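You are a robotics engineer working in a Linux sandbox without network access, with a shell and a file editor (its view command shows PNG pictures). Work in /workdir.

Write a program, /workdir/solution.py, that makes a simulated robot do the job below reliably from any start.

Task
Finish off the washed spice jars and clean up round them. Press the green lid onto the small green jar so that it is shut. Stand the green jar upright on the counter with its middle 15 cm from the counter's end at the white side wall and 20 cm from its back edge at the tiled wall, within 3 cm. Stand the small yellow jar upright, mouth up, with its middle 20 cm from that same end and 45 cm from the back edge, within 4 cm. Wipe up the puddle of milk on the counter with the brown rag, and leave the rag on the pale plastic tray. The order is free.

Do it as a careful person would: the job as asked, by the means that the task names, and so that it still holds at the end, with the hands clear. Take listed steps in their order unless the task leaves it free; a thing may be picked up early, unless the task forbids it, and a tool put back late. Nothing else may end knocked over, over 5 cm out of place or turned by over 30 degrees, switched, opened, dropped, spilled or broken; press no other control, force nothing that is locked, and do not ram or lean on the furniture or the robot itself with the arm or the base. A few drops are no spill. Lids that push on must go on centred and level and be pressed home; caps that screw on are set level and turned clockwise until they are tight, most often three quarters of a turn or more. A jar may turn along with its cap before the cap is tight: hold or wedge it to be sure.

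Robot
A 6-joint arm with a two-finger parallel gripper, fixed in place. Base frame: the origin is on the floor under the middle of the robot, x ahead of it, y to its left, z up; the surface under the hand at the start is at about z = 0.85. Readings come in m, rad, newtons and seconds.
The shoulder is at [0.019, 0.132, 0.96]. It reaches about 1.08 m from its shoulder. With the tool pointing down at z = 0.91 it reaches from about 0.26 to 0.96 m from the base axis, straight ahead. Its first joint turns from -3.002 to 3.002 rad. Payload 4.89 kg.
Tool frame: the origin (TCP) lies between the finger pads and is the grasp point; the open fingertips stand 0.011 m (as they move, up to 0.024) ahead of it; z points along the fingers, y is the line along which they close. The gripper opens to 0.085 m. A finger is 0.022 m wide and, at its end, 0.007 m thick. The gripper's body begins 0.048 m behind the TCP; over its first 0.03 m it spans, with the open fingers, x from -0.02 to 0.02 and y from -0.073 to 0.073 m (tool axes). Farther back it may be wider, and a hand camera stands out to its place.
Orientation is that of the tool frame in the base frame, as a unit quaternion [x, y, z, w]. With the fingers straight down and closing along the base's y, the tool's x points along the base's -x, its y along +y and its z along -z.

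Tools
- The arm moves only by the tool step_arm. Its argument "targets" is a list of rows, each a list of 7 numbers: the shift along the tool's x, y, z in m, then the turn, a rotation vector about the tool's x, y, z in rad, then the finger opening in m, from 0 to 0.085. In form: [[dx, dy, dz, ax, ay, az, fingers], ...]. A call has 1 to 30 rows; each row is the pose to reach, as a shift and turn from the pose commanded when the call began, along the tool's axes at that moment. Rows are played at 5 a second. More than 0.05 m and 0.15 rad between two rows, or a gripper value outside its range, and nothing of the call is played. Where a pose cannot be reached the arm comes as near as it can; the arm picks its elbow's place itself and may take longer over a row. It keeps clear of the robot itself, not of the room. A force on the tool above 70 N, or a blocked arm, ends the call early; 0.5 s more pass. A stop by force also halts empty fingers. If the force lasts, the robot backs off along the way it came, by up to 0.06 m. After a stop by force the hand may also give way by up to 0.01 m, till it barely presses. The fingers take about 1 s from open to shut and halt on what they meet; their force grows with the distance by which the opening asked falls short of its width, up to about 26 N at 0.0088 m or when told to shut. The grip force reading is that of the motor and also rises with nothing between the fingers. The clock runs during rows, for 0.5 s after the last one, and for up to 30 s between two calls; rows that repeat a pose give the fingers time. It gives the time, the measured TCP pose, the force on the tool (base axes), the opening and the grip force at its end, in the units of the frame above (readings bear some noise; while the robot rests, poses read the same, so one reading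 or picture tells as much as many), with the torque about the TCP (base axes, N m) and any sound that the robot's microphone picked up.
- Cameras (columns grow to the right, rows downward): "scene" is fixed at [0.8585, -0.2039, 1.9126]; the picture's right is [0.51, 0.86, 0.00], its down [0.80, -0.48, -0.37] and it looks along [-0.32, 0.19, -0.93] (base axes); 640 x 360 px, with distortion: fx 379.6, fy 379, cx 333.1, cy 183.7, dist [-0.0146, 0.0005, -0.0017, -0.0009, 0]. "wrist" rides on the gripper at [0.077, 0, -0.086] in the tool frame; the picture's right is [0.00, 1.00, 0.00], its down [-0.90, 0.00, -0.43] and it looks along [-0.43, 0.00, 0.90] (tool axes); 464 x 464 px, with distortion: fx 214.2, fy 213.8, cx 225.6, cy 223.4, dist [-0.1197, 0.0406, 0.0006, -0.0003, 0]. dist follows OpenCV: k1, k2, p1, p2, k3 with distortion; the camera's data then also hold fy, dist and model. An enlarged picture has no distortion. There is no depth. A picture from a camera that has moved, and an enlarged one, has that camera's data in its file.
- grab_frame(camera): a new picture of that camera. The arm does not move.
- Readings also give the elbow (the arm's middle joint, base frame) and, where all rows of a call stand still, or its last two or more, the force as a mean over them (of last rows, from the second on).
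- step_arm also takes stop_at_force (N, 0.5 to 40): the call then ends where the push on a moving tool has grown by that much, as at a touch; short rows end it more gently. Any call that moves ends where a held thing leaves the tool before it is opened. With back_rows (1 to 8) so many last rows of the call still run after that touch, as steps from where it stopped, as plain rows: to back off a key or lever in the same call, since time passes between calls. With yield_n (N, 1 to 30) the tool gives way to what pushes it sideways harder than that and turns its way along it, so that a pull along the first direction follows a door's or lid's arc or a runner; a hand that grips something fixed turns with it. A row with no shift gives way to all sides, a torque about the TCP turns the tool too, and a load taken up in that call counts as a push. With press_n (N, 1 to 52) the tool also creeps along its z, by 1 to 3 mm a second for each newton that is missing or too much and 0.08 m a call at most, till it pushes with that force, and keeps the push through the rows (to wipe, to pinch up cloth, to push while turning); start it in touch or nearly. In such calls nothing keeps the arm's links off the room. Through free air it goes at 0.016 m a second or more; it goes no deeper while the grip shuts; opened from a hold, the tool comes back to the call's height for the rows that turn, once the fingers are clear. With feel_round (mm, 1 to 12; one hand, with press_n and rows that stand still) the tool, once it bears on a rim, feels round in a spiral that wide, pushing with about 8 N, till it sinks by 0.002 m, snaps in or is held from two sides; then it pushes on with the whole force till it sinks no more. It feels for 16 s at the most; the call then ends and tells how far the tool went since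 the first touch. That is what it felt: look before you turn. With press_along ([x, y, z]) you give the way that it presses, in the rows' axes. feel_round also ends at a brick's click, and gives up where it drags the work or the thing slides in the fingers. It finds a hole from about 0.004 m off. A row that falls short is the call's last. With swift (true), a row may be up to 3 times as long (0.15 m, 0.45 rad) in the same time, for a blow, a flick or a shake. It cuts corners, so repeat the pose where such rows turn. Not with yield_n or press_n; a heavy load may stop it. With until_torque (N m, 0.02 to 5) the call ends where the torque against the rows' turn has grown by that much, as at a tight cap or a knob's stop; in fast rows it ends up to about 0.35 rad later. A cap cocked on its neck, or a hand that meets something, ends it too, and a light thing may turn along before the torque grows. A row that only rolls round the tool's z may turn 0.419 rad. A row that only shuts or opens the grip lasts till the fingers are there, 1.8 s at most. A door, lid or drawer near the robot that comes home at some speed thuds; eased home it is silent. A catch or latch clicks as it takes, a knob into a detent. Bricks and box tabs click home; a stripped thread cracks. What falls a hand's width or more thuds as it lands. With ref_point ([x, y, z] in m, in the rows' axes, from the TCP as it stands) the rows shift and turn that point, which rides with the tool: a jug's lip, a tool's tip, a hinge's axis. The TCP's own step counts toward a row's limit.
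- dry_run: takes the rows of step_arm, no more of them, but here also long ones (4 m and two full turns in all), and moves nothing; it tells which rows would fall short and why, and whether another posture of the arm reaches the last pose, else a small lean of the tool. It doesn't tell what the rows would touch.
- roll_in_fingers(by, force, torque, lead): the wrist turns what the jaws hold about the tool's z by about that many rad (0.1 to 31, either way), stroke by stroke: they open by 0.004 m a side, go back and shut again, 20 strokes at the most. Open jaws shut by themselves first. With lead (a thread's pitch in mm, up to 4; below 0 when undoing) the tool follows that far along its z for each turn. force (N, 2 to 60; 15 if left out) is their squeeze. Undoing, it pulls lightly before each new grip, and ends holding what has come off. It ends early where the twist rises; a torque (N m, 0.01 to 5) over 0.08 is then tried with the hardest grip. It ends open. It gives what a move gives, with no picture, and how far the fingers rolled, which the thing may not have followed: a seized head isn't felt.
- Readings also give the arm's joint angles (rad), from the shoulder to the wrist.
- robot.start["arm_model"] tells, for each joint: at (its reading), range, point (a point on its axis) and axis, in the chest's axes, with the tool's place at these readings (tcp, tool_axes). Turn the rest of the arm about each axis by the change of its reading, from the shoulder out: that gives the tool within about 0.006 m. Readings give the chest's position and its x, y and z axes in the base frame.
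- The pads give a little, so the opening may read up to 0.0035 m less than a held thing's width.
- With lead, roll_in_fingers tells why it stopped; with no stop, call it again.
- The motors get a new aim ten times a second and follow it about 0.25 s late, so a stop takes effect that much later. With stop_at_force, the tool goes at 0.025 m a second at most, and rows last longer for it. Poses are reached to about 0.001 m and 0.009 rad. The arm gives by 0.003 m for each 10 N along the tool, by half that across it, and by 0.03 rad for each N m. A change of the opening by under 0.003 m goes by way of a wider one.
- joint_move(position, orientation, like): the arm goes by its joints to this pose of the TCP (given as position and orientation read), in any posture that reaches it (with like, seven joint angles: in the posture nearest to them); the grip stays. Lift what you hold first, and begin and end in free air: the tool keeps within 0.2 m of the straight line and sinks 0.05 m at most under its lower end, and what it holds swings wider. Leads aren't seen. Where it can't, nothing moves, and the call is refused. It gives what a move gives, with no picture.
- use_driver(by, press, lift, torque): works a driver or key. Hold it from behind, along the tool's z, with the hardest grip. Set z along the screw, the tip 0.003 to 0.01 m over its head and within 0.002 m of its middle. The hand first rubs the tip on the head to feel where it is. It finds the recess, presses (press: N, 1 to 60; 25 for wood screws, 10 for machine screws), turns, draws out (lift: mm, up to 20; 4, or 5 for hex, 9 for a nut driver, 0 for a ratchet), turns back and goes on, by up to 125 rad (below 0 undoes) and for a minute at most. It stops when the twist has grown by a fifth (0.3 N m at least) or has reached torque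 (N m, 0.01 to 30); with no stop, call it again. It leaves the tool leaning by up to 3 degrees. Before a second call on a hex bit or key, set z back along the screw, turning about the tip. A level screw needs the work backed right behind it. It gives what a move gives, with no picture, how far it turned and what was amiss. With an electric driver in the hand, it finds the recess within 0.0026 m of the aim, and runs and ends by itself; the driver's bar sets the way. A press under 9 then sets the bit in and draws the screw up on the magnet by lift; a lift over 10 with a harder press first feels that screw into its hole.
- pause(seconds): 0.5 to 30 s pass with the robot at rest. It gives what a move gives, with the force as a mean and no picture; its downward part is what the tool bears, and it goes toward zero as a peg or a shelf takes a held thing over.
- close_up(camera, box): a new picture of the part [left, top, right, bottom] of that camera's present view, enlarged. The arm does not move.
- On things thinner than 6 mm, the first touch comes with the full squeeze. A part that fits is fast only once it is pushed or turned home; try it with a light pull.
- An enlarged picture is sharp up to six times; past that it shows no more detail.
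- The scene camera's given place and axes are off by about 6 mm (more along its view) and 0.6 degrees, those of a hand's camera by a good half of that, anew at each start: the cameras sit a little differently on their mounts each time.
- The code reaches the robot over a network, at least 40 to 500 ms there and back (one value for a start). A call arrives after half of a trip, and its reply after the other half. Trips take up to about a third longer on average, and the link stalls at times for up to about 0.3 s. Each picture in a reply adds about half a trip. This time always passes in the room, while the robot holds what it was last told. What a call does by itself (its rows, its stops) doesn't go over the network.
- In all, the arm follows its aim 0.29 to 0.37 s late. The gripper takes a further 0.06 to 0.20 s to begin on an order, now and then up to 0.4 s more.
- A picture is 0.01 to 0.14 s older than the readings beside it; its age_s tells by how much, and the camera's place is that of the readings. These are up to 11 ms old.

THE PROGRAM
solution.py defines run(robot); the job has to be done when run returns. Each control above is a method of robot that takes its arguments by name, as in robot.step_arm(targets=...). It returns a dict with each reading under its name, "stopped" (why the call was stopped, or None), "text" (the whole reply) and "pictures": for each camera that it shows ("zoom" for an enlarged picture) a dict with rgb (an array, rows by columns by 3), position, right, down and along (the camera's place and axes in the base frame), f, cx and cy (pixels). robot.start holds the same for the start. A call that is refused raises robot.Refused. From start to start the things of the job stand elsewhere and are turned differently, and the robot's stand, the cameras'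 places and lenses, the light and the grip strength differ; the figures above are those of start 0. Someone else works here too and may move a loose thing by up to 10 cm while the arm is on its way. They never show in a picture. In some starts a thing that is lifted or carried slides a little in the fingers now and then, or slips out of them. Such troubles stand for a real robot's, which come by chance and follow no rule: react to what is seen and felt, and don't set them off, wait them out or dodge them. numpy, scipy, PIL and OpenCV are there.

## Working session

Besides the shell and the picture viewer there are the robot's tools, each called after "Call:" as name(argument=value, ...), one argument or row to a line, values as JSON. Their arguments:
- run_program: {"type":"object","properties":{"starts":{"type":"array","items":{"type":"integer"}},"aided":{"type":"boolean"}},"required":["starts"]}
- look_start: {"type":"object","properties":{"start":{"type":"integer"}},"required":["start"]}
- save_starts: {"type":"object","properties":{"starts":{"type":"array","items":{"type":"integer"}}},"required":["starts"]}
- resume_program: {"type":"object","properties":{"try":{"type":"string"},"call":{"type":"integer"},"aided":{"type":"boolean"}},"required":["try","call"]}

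Start 0 reads:
clock: 0.0
position: [0.511, 0.2805, 1.1703]
orientation: [0.0, 1.0, 0.0, 0.001]
ft_force: [0.4, 0.0, 0.6]
wrist_torque: [-0.02, 0.01, 0.01]
grip_width: 0.0851
gripper_force: 0.0
joint angles: [0.302, 0.054, 0.0, 1.447, 1.501, 1.571, 0.3]
elbow: [0.079, 0.0114, 1.3834]
chest position: [0.0001, 0.0001, 0.9602]
chest axes: [[1.0, 0.0, 0.0], [0.0, 1.0, 0.0], [0.0, 0.0, 1.0]]
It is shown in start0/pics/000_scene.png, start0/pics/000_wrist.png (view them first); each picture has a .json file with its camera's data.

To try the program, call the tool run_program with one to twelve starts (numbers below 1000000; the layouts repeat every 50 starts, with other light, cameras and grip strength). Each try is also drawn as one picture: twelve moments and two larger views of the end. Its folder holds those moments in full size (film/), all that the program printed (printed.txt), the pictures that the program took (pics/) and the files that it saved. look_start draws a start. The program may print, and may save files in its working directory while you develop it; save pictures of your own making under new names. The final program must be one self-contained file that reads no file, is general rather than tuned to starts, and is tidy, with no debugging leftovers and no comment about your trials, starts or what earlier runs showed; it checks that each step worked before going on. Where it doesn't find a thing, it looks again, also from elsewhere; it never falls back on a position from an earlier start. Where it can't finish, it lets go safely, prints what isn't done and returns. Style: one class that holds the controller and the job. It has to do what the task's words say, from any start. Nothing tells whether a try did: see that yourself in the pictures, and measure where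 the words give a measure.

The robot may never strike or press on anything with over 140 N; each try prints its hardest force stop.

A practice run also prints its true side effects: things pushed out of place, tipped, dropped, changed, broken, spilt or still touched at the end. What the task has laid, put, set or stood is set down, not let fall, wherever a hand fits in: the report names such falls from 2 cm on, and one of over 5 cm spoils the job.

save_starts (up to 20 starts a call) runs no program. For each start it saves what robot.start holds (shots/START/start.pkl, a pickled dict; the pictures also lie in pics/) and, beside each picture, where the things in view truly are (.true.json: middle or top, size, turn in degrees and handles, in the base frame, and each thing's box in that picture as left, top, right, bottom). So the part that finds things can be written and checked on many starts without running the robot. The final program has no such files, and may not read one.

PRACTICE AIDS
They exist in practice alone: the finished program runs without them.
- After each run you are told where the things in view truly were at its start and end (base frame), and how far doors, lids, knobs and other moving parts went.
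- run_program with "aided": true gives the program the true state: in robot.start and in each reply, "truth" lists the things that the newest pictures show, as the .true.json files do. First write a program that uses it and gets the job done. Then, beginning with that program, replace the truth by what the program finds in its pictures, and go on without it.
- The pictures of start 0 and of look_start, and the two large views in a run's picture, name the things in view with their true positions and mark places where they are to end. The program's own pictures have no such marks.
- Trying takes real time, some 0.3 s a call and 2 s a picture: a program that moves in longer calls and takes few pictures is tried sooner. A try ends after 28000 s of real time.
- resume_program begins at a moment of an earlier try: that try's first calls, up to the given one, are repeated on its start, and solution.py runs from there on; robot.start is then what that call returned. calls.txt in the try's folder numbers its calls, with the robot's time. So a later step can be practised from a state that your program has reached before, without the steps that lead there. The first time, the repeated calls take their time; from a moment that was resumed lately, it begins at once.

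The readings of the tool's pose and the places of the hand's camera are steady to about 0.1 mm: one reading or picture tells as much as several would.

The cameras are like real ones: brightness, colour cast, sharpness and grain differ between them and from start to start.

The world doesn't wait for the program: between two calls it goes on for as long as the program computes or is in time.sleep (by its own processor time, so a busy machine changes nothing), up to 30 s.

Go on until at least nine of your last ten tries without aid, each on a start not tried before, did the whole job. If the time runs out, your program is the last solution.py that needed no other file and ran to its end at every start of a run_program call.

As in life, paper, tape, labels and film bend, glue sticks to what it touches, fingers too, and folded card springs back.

```bash
cd /workdir; ls -laR . | head -50; cat start0/pics/*.json; nproc; free -g; python3 -c "import numpy, scipy, cv2, PIL; print(numpy.__version__, scipy.__version__, cv2.__version__, PIL.__version__)"; python3 --version
```

```text
.:
total 16
drwxr-xr-x  4 agent agent 4096 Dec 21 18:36 .
drwxr-xr-x 22 root  root  4096 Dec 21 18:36 ..
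drwxr-xr-x  2 agent agent 4096 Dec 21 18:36 pics
drwxr-xr-x  3 agent agent 4096 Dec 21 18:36 start0

./pics:
total 8
drwxr-xr-x 2 agent agent 4096 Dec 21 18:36 .
drwxr-xr-x 4 agent agent 4096 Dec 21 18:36 ..

./start0:
total 12
drwxr-xr-x 3 agent agent 4096 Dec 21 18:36 .
drwxr-xr-x 4 agent agent 4096 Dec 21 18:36 ..
drwxr-xr-x 2 agent agent 4096 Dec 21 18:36 pics

./start0/pics:
total 608
drwxr-xr-x 2 agent agent   4096 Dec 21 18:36 .
drwxr-xr-x 3 agent agent   4096 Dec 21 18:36 ..
-rw-r--r-- 1 agent agent    277 Jan  1  1970 000_scene.json
-rw-r--r-- 1 agent agent 316747 Jan  1  1970 000_scene.png
-rw-r--r-- 1 agent agent    273 Jan  1  1970 000_wrist.json
-rw-r--r-- 1 agent agent 284673 Jan  1  1970 000_wrist.png
{"position": [0.8585, -0.2039, 1.9126], "right": [0.5138, 0.8579, 0.0], "down": [0.7957, -0.4766, -0.3737], "along": [-0.3206, 0.192, -0.9275], "f": 379.6, "cx": 333.1, "cy": 183.7, "fy": 379.0, "dist": [-0.0146, 0.0005, -0.0017, -0.0009, 0], "model": "radial", "age_s": 0.027}{"position": [0.4344, 0.2809, 1.2562], "right": [-0.002, 1.0, 0.0004], "down": [0.9014, 0.0017, 0.4329], "along": [0.4329, 0.0012, -0.9014], "f": 214.2, "cx": 225.6, "cy": 223.4, "fy": 213.8, "dist": [-0.1197, 0.0406, 0.0006, -0.0003, 0], "model": "radial", "age_s": 0.022}2
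               total        used        free      shared  buff/cache   available
Mem:               3           0           3           0           0           3
Swap:              0           0           0
2.3.5 1.16.1 4.12.0 12.3.0
Python 3.13.15
```

View /workdir/start0/pics/000_scene.png

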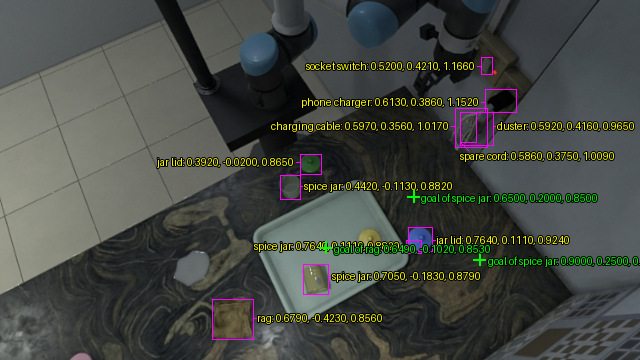

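View /workdir/start0/pics/000_wrist.png

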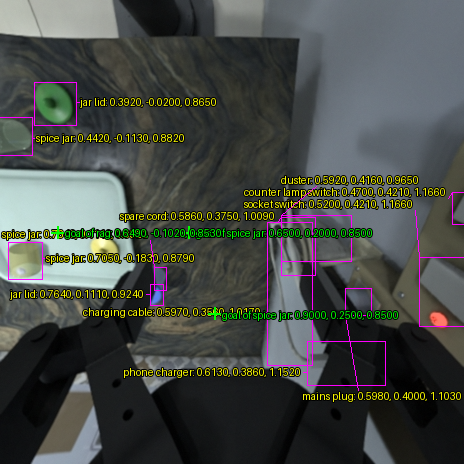

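Call:
save_starts(
  starts=[0,1,2,3,4,5,6,7,8,9,10,11,12,13,14,15,16,17,18,19],
)

```text
shots/0: start.pkl, pics/000_scene.true.json, pics/000_wrist.true.json
shots/1: start.pkl, pics/000_scene.true.json, pics/000_wrist.true.json
shots/2: start.pkl, pics/000_scene.true.json, pics/000_wrist.true.json
shots/3: start.pkl, pics/000_scene.true.json, pics/000_wrist.true.json
shots/4: start.pkl, pics/000_scene.true.json, pics/000_wrist.true.json
shots/5: start.pkl, pics/000_scene.true.json, pics/000_wrist.true.json
shots/6: start.pkl, pics/000_scene.true.json, pics/000_wrist.true.json
shots/7: start.pkl, pics/000_scene.true.json, pics/000_wrist.true.json
shots/8: start.pkl, pics/000_scene.true.json, pics/000_wrist.true.json
shots/9: start.pkl, pics/000_scene.true.json, pics/000_wrist.true.json
shots/10: start.pkl, pics/000_scene.true.json, pics/000_wrist.true.json
shots/11: start.pkl, pics/000_scene.true.json, pics/000_wrist.true.json
shots/12: start.pkl, pics/000_scene.true.json, pics/000_wrist.true.json
shots/13: start.pkl, pics/000_scene.true.json, pics/000_wrist.true.json
shots/14: start.pkl, pics/000_scene.true.json, pics/000_wrist.true.json
shots/15: start.pkl, pics/000_scene.true.json, pics/000_wrist.true.json
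shots/16: start.pkl, pics/000_scene.true.json, pics/000_wrist.true.json
shots/17: start.pkl, pics/000_scene.true.json, pics/000_wrist.true.json
shots/18: start.pkl, pics/000_scene.true.json, pics/000_wrist.true.json
shots/19: start.pkl, pics/000_scene.true.json, pics/000_wrist.true.json
```

Call:
look_start(
  start=1,
)

```text
clock: 0.0
position: [0.5376, -0.1589, 1.1488]
orientation: [0.0, 1.0, 0.0, 0.001]
ft_force: [0.4, 0.3, 0.8]
wrist_torque: [0.02, -0.02, 0.03]
grip_width: 0.0851
gripper_force: 0.1
joint angles: [-0.59, -0.017, 0.0, 1.573, 1.557, 1.571, -0.59]
elbow: [0.0561, 0.0106, 1.3867]
chest position: [-0.0, -0.0, 0.9598]
chest axes: [[1.0, -0.0002, 0.0], [0.0002, 1.0, 0.0], [0.0, 0.0, 1.0]]
pictures: runs/002_start1/pics/000_scene.png, runs/002_start1/pics/000_wrist.png
```

Call:
save_starts(
  starts=[20,21,22,23,24,25,26,27,28,29,30,31,32,33,34,35,36,37,38,39],
)

```text
shots/20: start.pkl, pics/000_scene.true.json, pics/000_wrist.true.json
shots/21: start.pkl, pics/000_scene.true.json, pics/000_wrist.true.json
shots/22: start.pkl, pics/000_scene.true.json, pics/000_wrist.true.json
shots/23: start.pkl, pics/000_scene.true.json, pics/000_wrist.true.json
shots/24: start.pkl, pics/000_scene.true.json, pics/000_wrist.true.json
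shots/25: start.pkl, pics/000_scene.true.json, pics/000_wrist.true.json
shots/26: start.pkl, pics/000_scene.true.json, pics/000_wrist.true.json
shots/27: start.pkl, pics/000_scene.true.json, pics/000_wrist.true.json
shots/28: start.pkl, pics/000_scene.true.json, pics/000_wrist.true.json
shots/29: start.pkl, pics/000_scene.true.json, pics/000_wrist.true.json
shots/30: start.pkl, pics/000_scene.true.json, pics/000_wrist.true.json
shots/31: start.pkl, pics/000_scene.true.json, pics/000_wrist.true.json
shots/32: start.pkl, pics/000_scene.true.json, pics/000_wrist.true.json
shots/33: start.pkl, pics/000_scene.true.json, pics/000_wrist.true.json
shots/34: start.pkl, pics/000_scene.true.json, pics/000_wrist.true.json
shots/35: start.pkl, pics/000_scene.true.json, pics/000_wrist.true.json
shots/36: start.pkl, pics/000_scene.true.json, pics/000_wrist.true.json
shots/37: start.pkl, pics/000_scene.true.json, pics/000_wrist.true.json
shots/38: start.pkl, pics/000_scene.true.json, pics/000_wrist.true.json
shots/39: start.pkl, pics/000_scene.true.json, pics/000_wrist.true.json
```

```bash
cd /workdir; ls -R shots/0; cat shots/0/pics/000_scene.true.json; echo; cat shots/0/pics/000_wrist.true.json; echo; python3 -c "
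import pickle
d=pickle.load(open('shots/0/start.pkl','rb'))
for k,v in d.items():
    if k=='pictures':
        for c,p in v.items():
            print(c,{a:(b.shape if hasattr(b,'shape') and a=='rgb' else b) for a,b in p.items()})
    else: print(k,v)
"
```

```text
shots/0:
pics
start.pkl

shots/0/pics:
000_scene.json
000_scene.png
000_scene.true.json
000_wrist.json
000_wrist.png
000_wrist.true.json
{"time_s": 0.0, "things": [{"name": "spice jar", "centre": [0.442, -0.113, 0.882], "size": [0.057, 0.057, 0.064], "yaw": -43.0, "tilt": 0, "foot_top_z": [0.85, 0.914], "box": [280, 175, 300, 199]}, {"name": "left counter corner", "top": [0.8, 0.24, 0.85], "size": [0.27, 0.44], "yaw": -90.0}, {"name": "spice jar", "centre": [0.705, -0.183, 0.879], "size": [0.057, 0.057, 0.064], "yaw": -106.0, "tilt": 88, "foot_top_z": [0.846, 0.913], "box": [303, 264, 328, 294]}, {"name": "rag", "centre": [0.679, -0.423, 0.856], "corners": [[0.745, -0.394, 0.852], [0.669, -0.359, 0.868], [0.619, -0.441, 0.857], [0.695, -0.483, 0.854]], "top_z": 0.872, "box": [212, 299, 253, 339]}, {"name": "plastic tray", "top": [0.649, -0.102, 0.853], "size": [0.31, 0.236], "yaw": -93.0}, {"name": "socket switch", "centre": [0.52, 0.421, 1.166], "handles": [[0.52, 0.414, 1.177]], "moves": "turns", "axis": [1.0, 0.0, 0.0], "pivot": [0.52, 0.422, 1.166], "now": 8.0, "shut_open": [-8.0, 8.0], "box": [481, 57, 492, 74]}, {"name": "counter lamp switch", "centre": [0.47, 0.421, 1.166], "handles": [[0.47, 0.414, 1.177]], "moves": "turns", "axis": [1.0, 0.0, 0.0], "pivot": [0.47, 0.422, 1.166], "now": 8.0, "shut_open": [-8.0, 8.0]}, {"name": "phone charger", "centre": [0.613, 0.386, 1.152], "size": [0.023, 0.036, 0.071], "yaw": 89.0, "tilt": 90, "foot_top_z": [1.14, 1.163], "box": [485, 89, 516, 112]}, {"name": "mains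 plug", "centre": [0.598, 0.4, 1.103], "size": [0.026, 0.034, 0.044], "yaw": 78.0, "tilt": 90, "foot_top_z": [1.09, 1.116]}, {"name": "charging cable", "centre": [0.597, 0.356, 1.017], "corners": [[0.615, 0.352, 0.981], [0.571, 0.365, 1.037], [0.57, 0.364, 0.985], [0.611, 0.339, 1.131]], "top_z": 1.152, "box": [455, 108, 487, 147]}, {"name": "spare cord", "centre": [0.586, 0.375, 1.009], "corners": [[0.613, 0.373, 0.988], [0.556, 0.386, 0.999], [0.556, 0.386, 0.999], [0.609, 0.367, 1.0]], "top_z": 1.062, "box": [460, 112, 476, 142]}, {"name": "duster", "centre": [0.592, 0.416, 0.965], "corners": [[0.598, 0.377, 0.965], [0.594, 0.456, 0.913], [0.59, 0.455, 0.938], [0.584, 0.384, 1.014]], "top_z": 1.027, "box": [460, 112, 493, 145]}, {"name": "jar lid", "centre": [0.764, 0.111, 0.924], "size": [0.064, 0.064, 0.03], "yaw": -90.0, "tilt": 0, "foot_top_z": [0.909, 0.938], "box": [408, 227, 432, 251]}, {"name": "spice jar", "centre": [0.764, 0.111, 0.882], "size": [0.057, 0.057, 0.064], "yaw": -90.0, "tilt": 0, "foot_top_z": [0.85, 0.914], "box": [406, 240, 421, 253]}, {"name": "jar lid", "centre": [0.392, -0.02, 0.865], "size": [0.064, 0.064, 0.03], "yaw": -90.0, "tilt": 0, "foot_top_z": [0.85, 0.88], "box": [300, 154, 321, 174]}]}
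{"time_s": 0.0, "things": [{"name": "spice jar", "centre": [0.442, -0.113, 0.882], "size": [0.057, 0.057, 0.064], "yaw": -43.0, "tilt": 0, "foot_top_z": [0.85, 0.914], "box": [-17, 117, 32, 155]}, {"name": "left counter corner", "top": [0.8, 0.24, 0.85], "size": [0.27, 0.44], "yaw": -90.0}, {"name": "spice jar", "centre": [0.705, -0.183, 0.879], "size": [0.057, 0.057, 0.064], "yaw": -106.0, "tilt": 88, "foot_top_z": [0.846, 0.913], "box": [8, 242, 42, 279]}, {"name": "rag", "centre": [0.679, -0.423, 0.856], "corners": [[0.745, -0.394, 0.852], [0.669, -0.359, 0.868], [0.619, -0.441, 0.857], [0.695, -0.483, 0.854]], "top_z": 0.872}, {"name": "plastic tray", "top": [0.649, -0.102, 0.853], "size": [0.31, 0.236], "yaw": -93.0}, {"name": "socket switch", "centre": [0.52, 0.421, 1.166], "handles": [[0.52, 0.414, 1.177]], "moves": "turns", "axis": [1.0, 0.0, 0.0], "pivot": [0.52, 0.422, 1.166], "now": 8.0, "shut_open": [-8.0, 8.0], "box": [419, 257, 468, 326]}, {"name": "counter lamp switch", "centre": [0.47, 0.421, 1.166], "handles": [[0.47, 0.414, 1.177]], "moves": "turns", "axis": [1.0, 0.0, 0.0], "pivot": [0.47, 0.422, 1.166], "now": 8.0, "shut_open": [-8.0, 8.0], "box": [452, 192, 466, 224]}, {"name": "phone charger", "centre": [0.613, 0.386, 1.152], "size": [0.023, 0.036, 0.071], "yaw": 89.0, "tilt": 90, "foot_top_z": [1.14, 1.163], "box": [307, 341, 385, 385]}, {"name": "mains plug", "centre": [0.598, 0.4, 1.103], "size": [0.026, 0.034, 0.044], "yaw": 78.0, "tilt": 90, "foot_top_z": [1.09, 1.116], "box": [345, 288, 371, 315]}, {"name": "charging cable", "centre": [0.597, 0.356, 1.017], "corners": [[0.615, 0.352, 0.981], [0.571, 0.365, 1.037], [0.57, 0.364, 0.985], [0.611, 0.339, 1.131]], "top_z": 1.152, "box": [267, 222, 312, 365]}, {"name": "spare cord", "centre": [0.586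, 0.375, 1.009], "corners": [[0.613, 0.373, 0.988], [0.556, 0.386, 0.999], [0.556, 0.386, 0.999], [0.609, 0.367, 1.0]], "top_z": 1.062, "box": [281, 217, 315, 275]}, {"name": "duster", "centre": [0.592, 0.416, 0.965], "corners": [[0.598, 0.377, 0.965], [0.594, 0.456, 0.913], [0.59, 0.455, 0.938], [0.584, 0.384, 1.014]], "top_z": 1.027, "box": [281, 215, 351, 261]}, {"name": "jar lid", "centre": [0.764, 0.111, 0.924], "size": [0.064, 0.064, 0.03], "yaw": -90.0, "tilt": 0, "foot_top_z": [0.909, 0.938], "box": [150, 284, 163, 305]}, {"name": "spice jar", "centre": [0.764, 0.111, 0.882], "size": [0.057, 0.057, 0.064], "yaw": -90.0, "tilt": 0, "foot_top_z": [0.85, 0.914], "box": [154, 267, 166, 290]}, {"name": "jar lid", "centre": [0.392, -0.02, 0.865], "size": [0.064, 0.064, 0.03], "yaw": -90.0, "tilt": 0, "foot_top_z": [0.85, 0.88], "box": [34, 82, 76, 125]}]}
stopped None
text clock: 0.0
position: [0.511, 0.2805, 1.1703]
orientation: [0.0, 1.0, 0.0, 0.001]
ft_force: [0.4, 0.0, 0.6]
wrist_torque: [-0.02, 0.01, 0.01]
grip_width: 0.0851
gripper_force: 0.0
joint angles: [0.302, 0.054, 0.0, 1.447, 1.501, 1.571, 0.3]
elbow: [0.079, 0.0114, 1.3834]
chest position: [0.0001, 0.0001, 0.9602]
chest axes: [[1.0, 0.0, 0.0], [0.0, 1.0, 0.0], [0.0, 0.0, 1.0]]
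clock 0.0
position [0.511, 0.2805, 1.1703]
orientation [0.0, 1.0, 0.0, 0.001]
ft_force [0.4, 0.0, 0.6]
wrist_torque [-0.02, 0.01, 0.01]
grip_width 0.0851
gripper_force 0.0
joint angles [0.302, 0.054, 0.0, 1.447, 1.501, 1.571, 0.3]
elbow [0.079, 0.0114, 1.3834]
chest position [0.0001, 0.0001, 0.9602]
chest axes [[1.0, 0.0, 0.0], [0.0, 1.0, 0.0], [0.0, 0.0, 1.0]]
scene {'position': array([ 0.8585, -0.2039,  1.9126]), 'right': array([0.5138, 0.8579, 0.    ]), 'down': array([ 0.7957, -0.4766, -0.3737]), 'along': array([-0.3206,  0.192 , -0.9275]), 'f': 379.6, 'cx': 333.1, 'cy': 183.7, 'fy': 379.0, 'dist': array([-0.0146,  0.0005, -0.0017, -0.0009,  0.    ]), 'model': 'radial', 'age_s': 0.027, 'rgb': (360, 640, 3)}
wrist {'position': array([0.4344, 0.2809, 1.2562]), 'right': array([-2.e-03,  1.e+00,  4.e-04]), 'down': array([0.9014, 0.0017, 0.4329]), 'along': array([ 0.4329,  0.0012, -0.9014]), 'f': 214.2, 'cx': 225.6, 'cy': 223.4, 'fy': 213.8, 'dist': array([-0.1197,  0.0406,  0.0006, -0.0003,  0.    ]), 'model': 'radial', 'age_s': 0.022, 'rgb': (464, 464, 3)}
arm_model {'at': [0.30159, 0.05341, 0.0, 1.44618, 1.50081, 1.57132, 0.30072], 'range': [[-2.96706, 2.96706], [-1.65806, 1.95477], [0.0, 0.0], [0.03491, 2.86234], [-1.15192, 4.76475], [-2.96706, 2.96706], [-3.05433, 3.05433]], 'point': [[0.06, 0.0, 0.0], [0.019, 0.1318, 0.0], [0.019, 0.1318, 0.0], [0.0796, 0.0134, 0.4244], [0.4529, 0.1295, 0.4523], [0.4152, 0.2508, 0.4523], [0.5109, 0.2805, 0.3524]], 'axis': [[0.0, 0.0, 1.0], [-0.297, 0.9549, 0.0], [0.0, 0.0, 0.0], [-0.297, 0.9549, 0.0], [0.297, -0.9549, 0.0], [-0.9549, -0.297, -0.0013], [0.0014, -0.0001, -1.0]], 'slides': [False, False, False, False, False, False, False], 'tcp': [0.511, 0.2805, 0.2104], 'tool_axes': [[-1.0, -0.0008, -0.0014], [-0.0008, 1.0, -0.0001], [0.0014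, -0.0001, -1.0]]}
```

View /workdir/runs/002_start1/pics/000_scene.png

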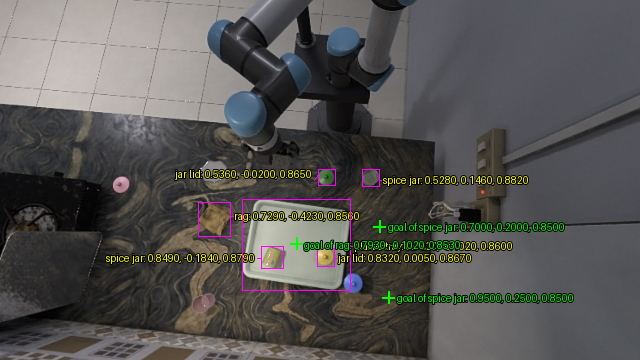

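View /workdir/runs/002_start1/pics/000_wrist.png

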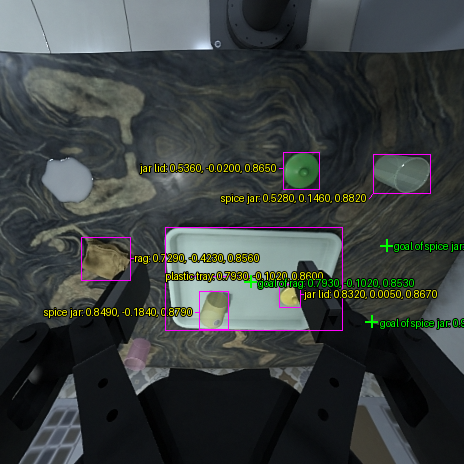

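```bash
cd /workdir; mkdir -p dev view; cat > dev/mont.py <<'E'
import pickle, numpy as np, cv2, sys
def load(s): return pickle.load(open(f'/workdir/shots/{s}/start.pkl','rb'))
for k in range(0,40,9):
    ims=[]
    for s in range(k,k+9):
        if s<40:
            im=load(s)['pictures']['scene']['rgb'].copy()
            cv2.putText(im,str(s),(5,25),0,0.8,(255,0,0),2)
        else: im=np.zeros((360,640,3),np.uint8)
        ims.append(im)
    m=np.vstack([np.hstack(ims[i:i+3]) for i in range(0,9,3)])
    cv2.imwrite(f'/workdir/view/scene_{k}.png',m[...,::-1])
E
python3 dev/mont.py
python3 - <<'E'
import json,pickle
for s in range(40):
    d=pickle.load(open(f'/workdir/shots/{s}/start.pkl','rb'))
    t=json.load(open(f'/workdir/shots/{s}/pics/000_scene.true.json'))['things']
    print('==',s,'tcp',d['position'],'cam',d['pictures']['scene']['position'],d['pictures']['scene']['f'])
    for x in t:
        if x['name'] in('spice jar','jar lid','rag','plastic tray','left counter corner'):
            print('   ',x['name'],x.get('centre',x.get('top')),x.get('size'),x.get('yaw'),x.get('tilt'),x.get('top_z',''))
    if s>7: break
E
```

```text
== 0 tcp [0.511, 0.2805, 1.1703] cam [ 0.8585 -0.2039  1.9126] 379.6
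    spice jar [0.442, -0.113, 0.882] [0.057, 0.057, 0.064] -43.0 0 
    left counter corner [0.8, 0.24, 0.85] [0.27, 0.44] -90.0 None 
    spice jar [0.705, -0.183, 0.879] [0.057, 0.057, 0.064] -106.0 88 
    rag [0.679, -0.423, 0.856] None None None 0.872
    plastic tray [0.649, -0.102, 0.853] [0.31, 0.236] -93.0 None 
    jar lid [0.764, 0.111, 0.924] [0.064, 0.064, 0.03] -90.0 0 
    spice jar [0.764, 0.111, 0.882] [0.057, 0.057, 0.064] -90.0 0 
    jar lid [0.392, -0.02, 0.865] [0.064, 0.064, 0.03] -90.0 0 
== 1 tcp [0.5376, -0.1589, 1.1488] cam [0.7442 0.0292 1.9268] 284.8
    spice jar [0.528, 0.146, 0.882] [0.057, 0.057, 0.064] -28.0 0 
    left counter corner [0.85, 0.24, 0.85] [0.27, 0.44] -90.0 None 
    spice jar [0.849, -0.184, 0.879] [0.057, 0.057, 0.064] -106.0 88 
    rag [0.729, -0.423, 0.856] None None None 0.872
    plastic tray [0.793, -0.102, 0.853] [0.31, 0.236] -93.0 None 
    jar lid [0.536, -0.02, 0.865] [0.064, 0.064, 0.03] -90.0 0 
    plastic tray [0.793, -0.102, 0.86] [0.364, 0.288, 0.02] -93.0 0 
    jar lid [0.832, 0.005, 0.867] [0.064, 0.064, 0.03] -90.0 0 
== 2 tcp [0.373, 0.2799, 1.1714] cam [0.8916 0.094  1.9047] 335.6
    spice jar [0.594, 0.132, 0.882] [0.057, 0.057, 0.064] -130.0 0 
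    left counter corner [0.8, 0.24, 0.85] [0.27, 0.44] -90.0 None 
    spice jar [0.891, -0.184, 0.879] [0.057, 0.057, 0.064] -106.0 88 
    rag [0.679, -0.423, 0.856] None None None 0.872
    plastic tray [0.835, -0.102, 0.853] [0.31, 0.236] -93.0 None 
== 3 tcp [0.5354, -0.1609, 1.183] cam [ 0.6785 -0.0163  1.9803] 287.3
    spice jar [0.339, 0.243, 0.882] [0.057, 0.057, 0.064] -65.0 0 
    left counter corner [0.75, 0.24, 0.85] [0.27, 0.44] -90.0 None 
    spice jar [0.594, -0.184, 0.879] [0.057, 0.057, 0.064] -106.0 88 
    rag [0.629, -0.423, 0.856] None None None 0.872
    plastic tray [0.538, -0.102, 0.853] [0.31, 0.236] -93.0 None 
    plastic tray [0.538, -0.102, 0.86] [0.364, 0.288, 0.02] -93.0 0 
    jar lid [0.577, 0.005, 0.867] [0.064, 0.064, 0.03] -90.0 0 
    jar lid [0.653, 0.111, 0.924] [0.064, 0.064, 0.03] -90.0 0 
    spice jar [0.653, 0.111, 0.882] [0.057, 0.057, 0.064] -90.0 0 
    jar lid [0.281, -0.02, 0.865] [0.064, 0.064, 0.03] -90.0 0 
== 4 tcp [0.456, 0.2473, 1.1732] cam [ 0.7034 -0.0454  1.9794] 304.4
    spice jar [0.549, 0.276, 0.882] [0.057, 0.057, 0.064] -65.0 0 
    left counter corner [0.85, 0.24, 0.85] [0.27, 0.44] -90.0 None 
    spice jar [0.725, -0.183, 0.879] [0.057, 0.057, 0.064] -106.0 88 
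    rag [0.729, -0.423, 0.856] None None None 0.872
    plastic tray [0.669, -0.102, 0.853] [0.31, 0.236] -93.0 None 
    jar lid [0.412, -0.02, 0.865] [0.064, 0.064, 0.03] -90.0 0 
    jar lid [0.784, 0.111, 0.924] [0.064, 0.064, 0.03] -90.0 0 
== 5 tcp [0.5196, -0.2105, 1.1828] cam [9.6950e-01 1.4000e-03 1.8682e+00] 330.7
    spice jar [0.53, 0.184, 0.882] [0.057, 0.057, 0.064] 150.0 0 
    left counter corner [0.8, 0.24, 0.85] [0.27, 0.44] -90.0 None 
    spice jar [0.821, -0.183, 0.879] [0.057, 0.057, 0.064] -106.0 88 
    rag [0.679, -0.423, 0.856] None None None 0.872
    plastic tray [0.765, -0.102, 0.853] [0.31, 0.236] -93.0 None 
    jar lid [0.508, -0.02, 0.865] [0.064, 0.064, 0.03] -90.0 0 
    plastic tray [0.765, -0.102, 0.86] [0.364, 0.288, 0.02] -93.0 0 
== 6 tcp [0.5479, -0.1187, 1.1841] cam [0.5349 0.0895 1.9584] 313.8
    spice jar [0.606, 0.272, 0.882] [0.057, 0.057, 0.064] -134.0 0 
    left counter corner [0.85, 0.24, 0.85] [0.27, 0.44] -90.0 None 
    spice jar [0.75, -0.184, 0.879] [0.057, 0.057, 0.064] -106.0 88 
    rag [0.729, -0.423, 0.856] None None None 0.872
    plastic tray [0.694, -0.102, 0.853] [0.31, 0.236] -93.0 None 
    jar lid [0.437, -0.02, 0.865] [0.064, 0.064, 0.03] -90.0 0 
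    plastic tray [0.694, -0.102, 0.86] [0.364, 0.288, 0.02] -93.0 0 
    jar lid [0.733, 0.005, 0.867] [0.064, 0.064, 0.03] -90.0 0 
    jar lid [0.809, 0.111, 0.924] [0.064, 0.064, 0.03] -90.0 0 
== 7 tcp [0.3443, -0.3187, 1.0998] cam [0.6979 0.0794 1.934 ] 345.3
    spice jar [0.735, 0.164, 0.882] [0.057, 0.057, 0.064] 148.0 0 
    left counter corner [0.8, 0.24, 0.85] [0.27, 0.44] -90.0 None 
    spice jar [0.896, -0.184, 0.879] [0.057, 0.057, 0.064] -106.0 88 
    rag [0.679, -0.423, 0.856] None None None 0.872
    plastic tray [0.84, -0.102, 0.853] [0.31, 0.236] -93.0 None 
== 8 tcp [0.5593, -0.0387, 1.145] cam [ 0.6864 -0.1347  1.9549] 371.4
    spice jar [0.591, 0.224, 0.882] [0.057, 0.057, 0.064] 14.0 0 
    left counter corner [0.8, 0.24, 0.85] [0.27, 0.44] -90.0 None 
    spice jar [0.717, -0.183, 0.879] [0.057, 0.057, 0.064] -106.0 88 
    rag [0.679, -0.423, 0.856] None None None 0.872
    plastic tray [0.661, -0.102, 0.853] [0.31, 0.236] -93.0 None 
    plastic tray [0.661, -0.102, 0.86] [0.364, 0.288, 0.02] -93.0 0 
    jar lid [0.7, 0.006, 0.867] [0.064, 0.064, 0.03] -90.0 0 
    jar lid [0.404, -0.02, 0.865] [0.064, 0.064, 0.03] -90.0 0 
    jar lid [0.776, 0.111, 0.924] [0.064, 0.064, 0.03] -90.0 0 
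    spice jar [0.776, 0.111, 0.882] [0.057, 0.057, 0.064] -90.0 0 
```

View /workdir/view/scene_0.png

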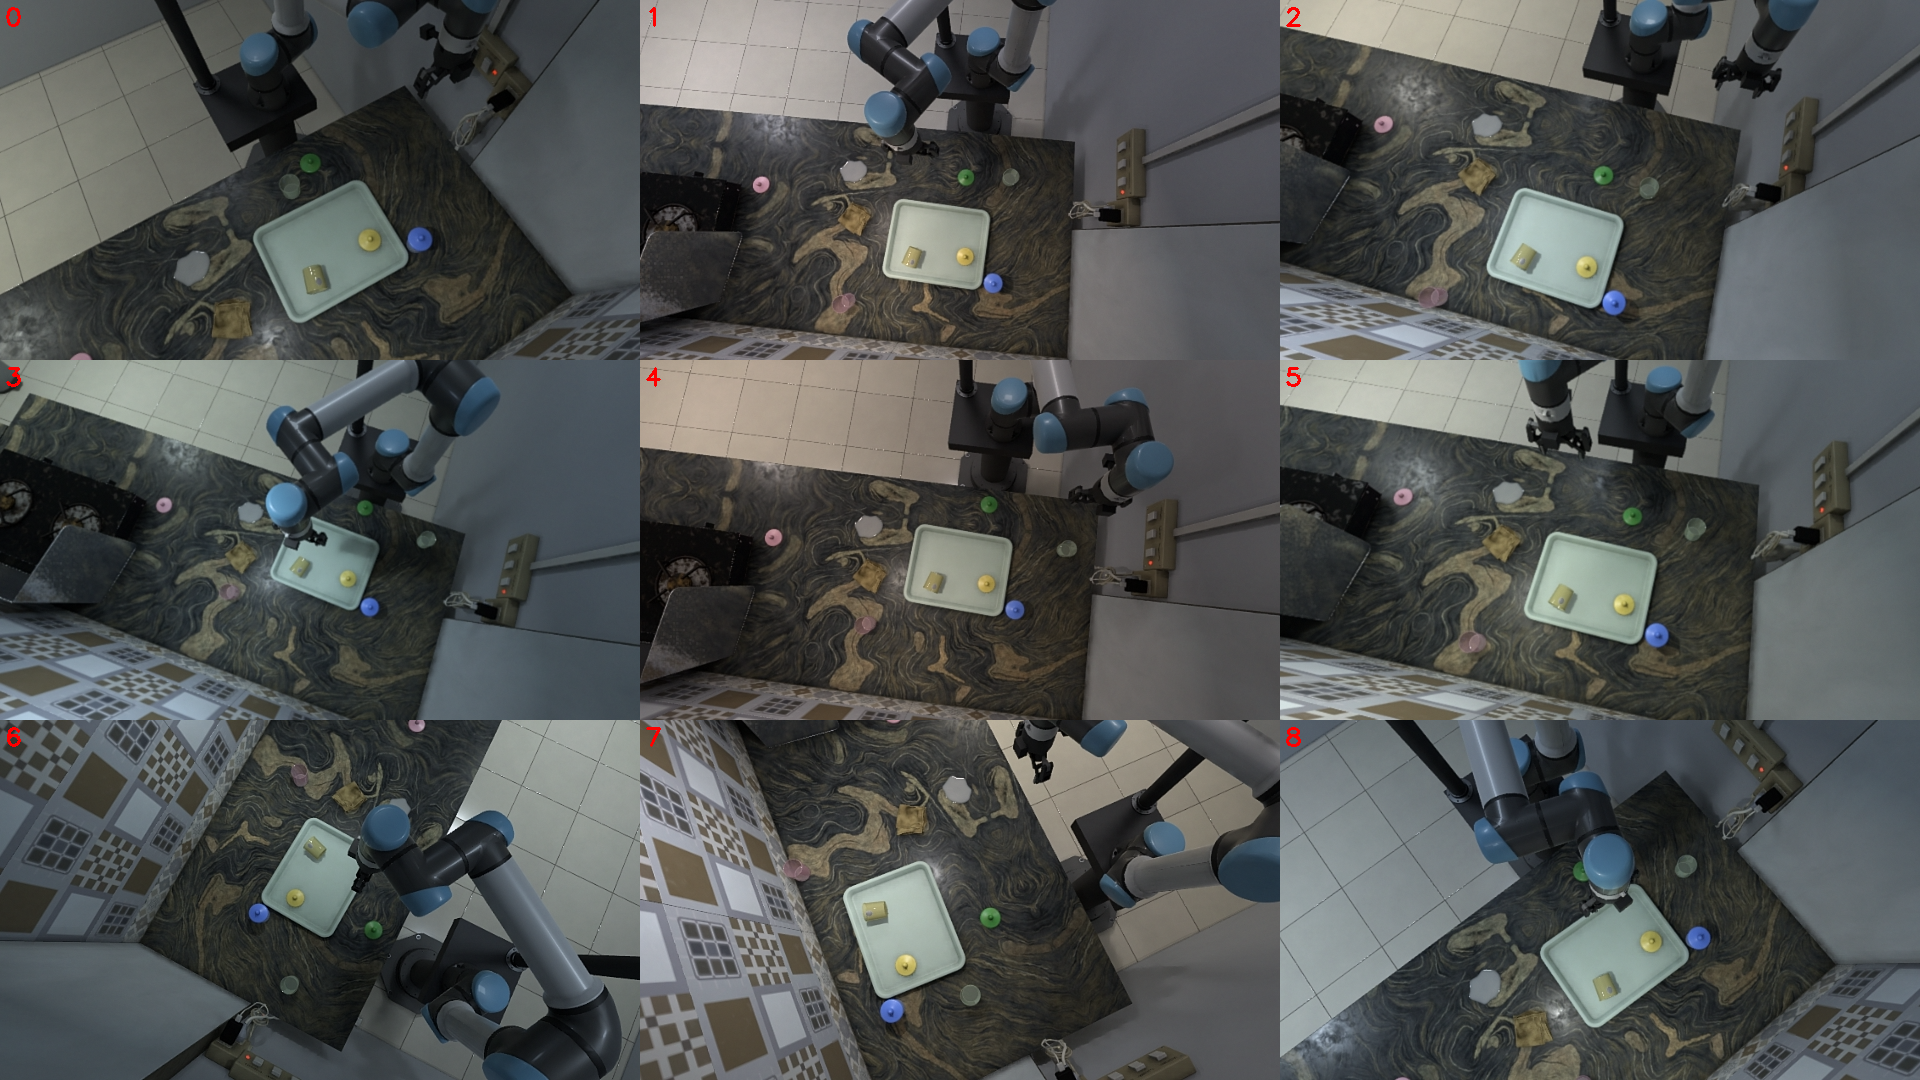

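```bash
cd /workdir; cat > dev/common.py <<'E'
import pickle, numpy as np, cv2, json
def load(s): return pickle.load(open(f'/workdir/shots/{s}/start.pkl','rb'))
def truth(s):
    a=json.load(open(f'/workdir/shots/{s}/pics/000_scene.true.json'))['things']
    b=json.load(open(f'/workdir/shots/{s}/pics/000_wrist.true.json'))['things']
    out=[];seen=set()
    for x in a+b:
        k=(x['name'],tuple(x.get('centre',x.get('top'))))
        if k not in seen: seen.add(k); out.append(x)
    return out
def loadpic(path):
    p=json.load(open(path.replace('.png','.json')))
    p={k:(np.array(v) if isinstance(v,list) else v) for k,v in p.items()}
    p['rgb']=cv2.imread(path)[...,::-1].copy()
    return p
def proj(p,P):
    d=np.asarray(P,float)-p['position']
    z=d@p['along']; x=d@p['right']/z; y=d@p['down']/z
    k1,k2,p1,p2,k3=p.get('dist',[0]*5) if p.get('dist') is not None else [0]*5
    r2=x*x+y*y; g=1+k1*r2+k2*r2**2+k3*r2**3
    xd=x*g+2*p1*x*y+p2*(r2+2*x*x); yd=y*g+p1*(r2+2*y*y)+2*p2*x*y
    u=p['f']*xd+p['cx']; v=p.get('fy',p['f'])*yd+p['cy']
    u=np.where(z>0.01,u,-1e4)
    return np.stack([u,v],-1)
def ortho(p,z=0.85,xr=(0.15,1.25),yr=(-0.9,0.55),res=0.002):
    xs=np.arange(xr[1],xr[0],-res); ys=np.arange(yr[1],yr[0],-res)
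    X,Y=np.meshgrid(xs,ys,indexing='ij')
    uv=proj(p,np.stack([X,Y,np.full_like(X,z)],-1)).astype(np.float32)
    return cv2.remap(p['rgb'],uv[...,0],uv[...,1],cv2.INTER_CUBIC)
E
cat > dev/mont2.py <<'E'
import sys; sys.path.insert(0,'/workdir/dev')
from common import *
for k in range(0,40,20):
    ims=[]
    for s in range(k,k+20):
        im=ortho(load(s)['pictures']['scene'],res=0.0036)
        im=np.clip(im*1.5,0,255).astype(np.uint8)
        cv2.putText(im,str(s),(5,25),0,0.8,(255,0,0),2)
        ims.append(im)
    m=np.vstack([np.hstack(ims[i:i+5]) for i in range(0,20,5)])
    cv2.imwrite(f'/workdir/view/ortho_{k}.png',m[...,::-1])
for s in range(40):
    t=truth(s); d=load(s)
    g=[x for x in t if x['name']=='spice jar']
    print(s,'corner',[x['top'][:2] for x in t if x['name']=='left counter corner'],'jars',[(x['centre'][:2],x['yaw'] if x['tilt'] else 0,x['tilt']) for x in g],'rag',[x['centre'][:2] for x in t if x['name']=='rag'],'tray',[(x['top'][:2],x['yaw']) for x in t if x['name']=='plastic tray'][:1],'lids',[x['centre'][:2] for x in t if x['name']=='jar lid' and x['centre'][2]<0.866])
names=set()
for s in range(40): names|={x['name'] for x in truth(s)}
print(names)
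E
python3 dev/mont2.py
```

```text
0 corner [[0.8, 0.24]] jars [([0.442, -0.113], 0, 0), ([0.705, -0.183], -106.0, 88), ([0.764, 0.111], 0, 0)] rag [[0.679, -0.423]] tray [([0.649, -0.102], -93.0)] lids [[0.392, -0.02]]Traceback (most recent call last):
  File "/workdir/dev/mont2.py", line 15, in <module>
    print(s,'corner',[x['top'][:2] for x in t if x['name']=='left counter corner'],'jars',[(x['centre'][:2],x['yaw'] if x['tilt'] else 0,x['tilt']) for x in g],'rag',[x['centre'][:2] for x in t if x['name']=='rag'],'tray',[(x['top'][:2],x['yaw']) for x in t if x['name']=='plastic tray'][:1],'lids',[x['centre'][:2] for x in t if x['name']=='jar lid' and x['centre'][2]<0.866])
                                                                                                                                                                                                                                ~^^^^^^^
KeyError: 'top'
```

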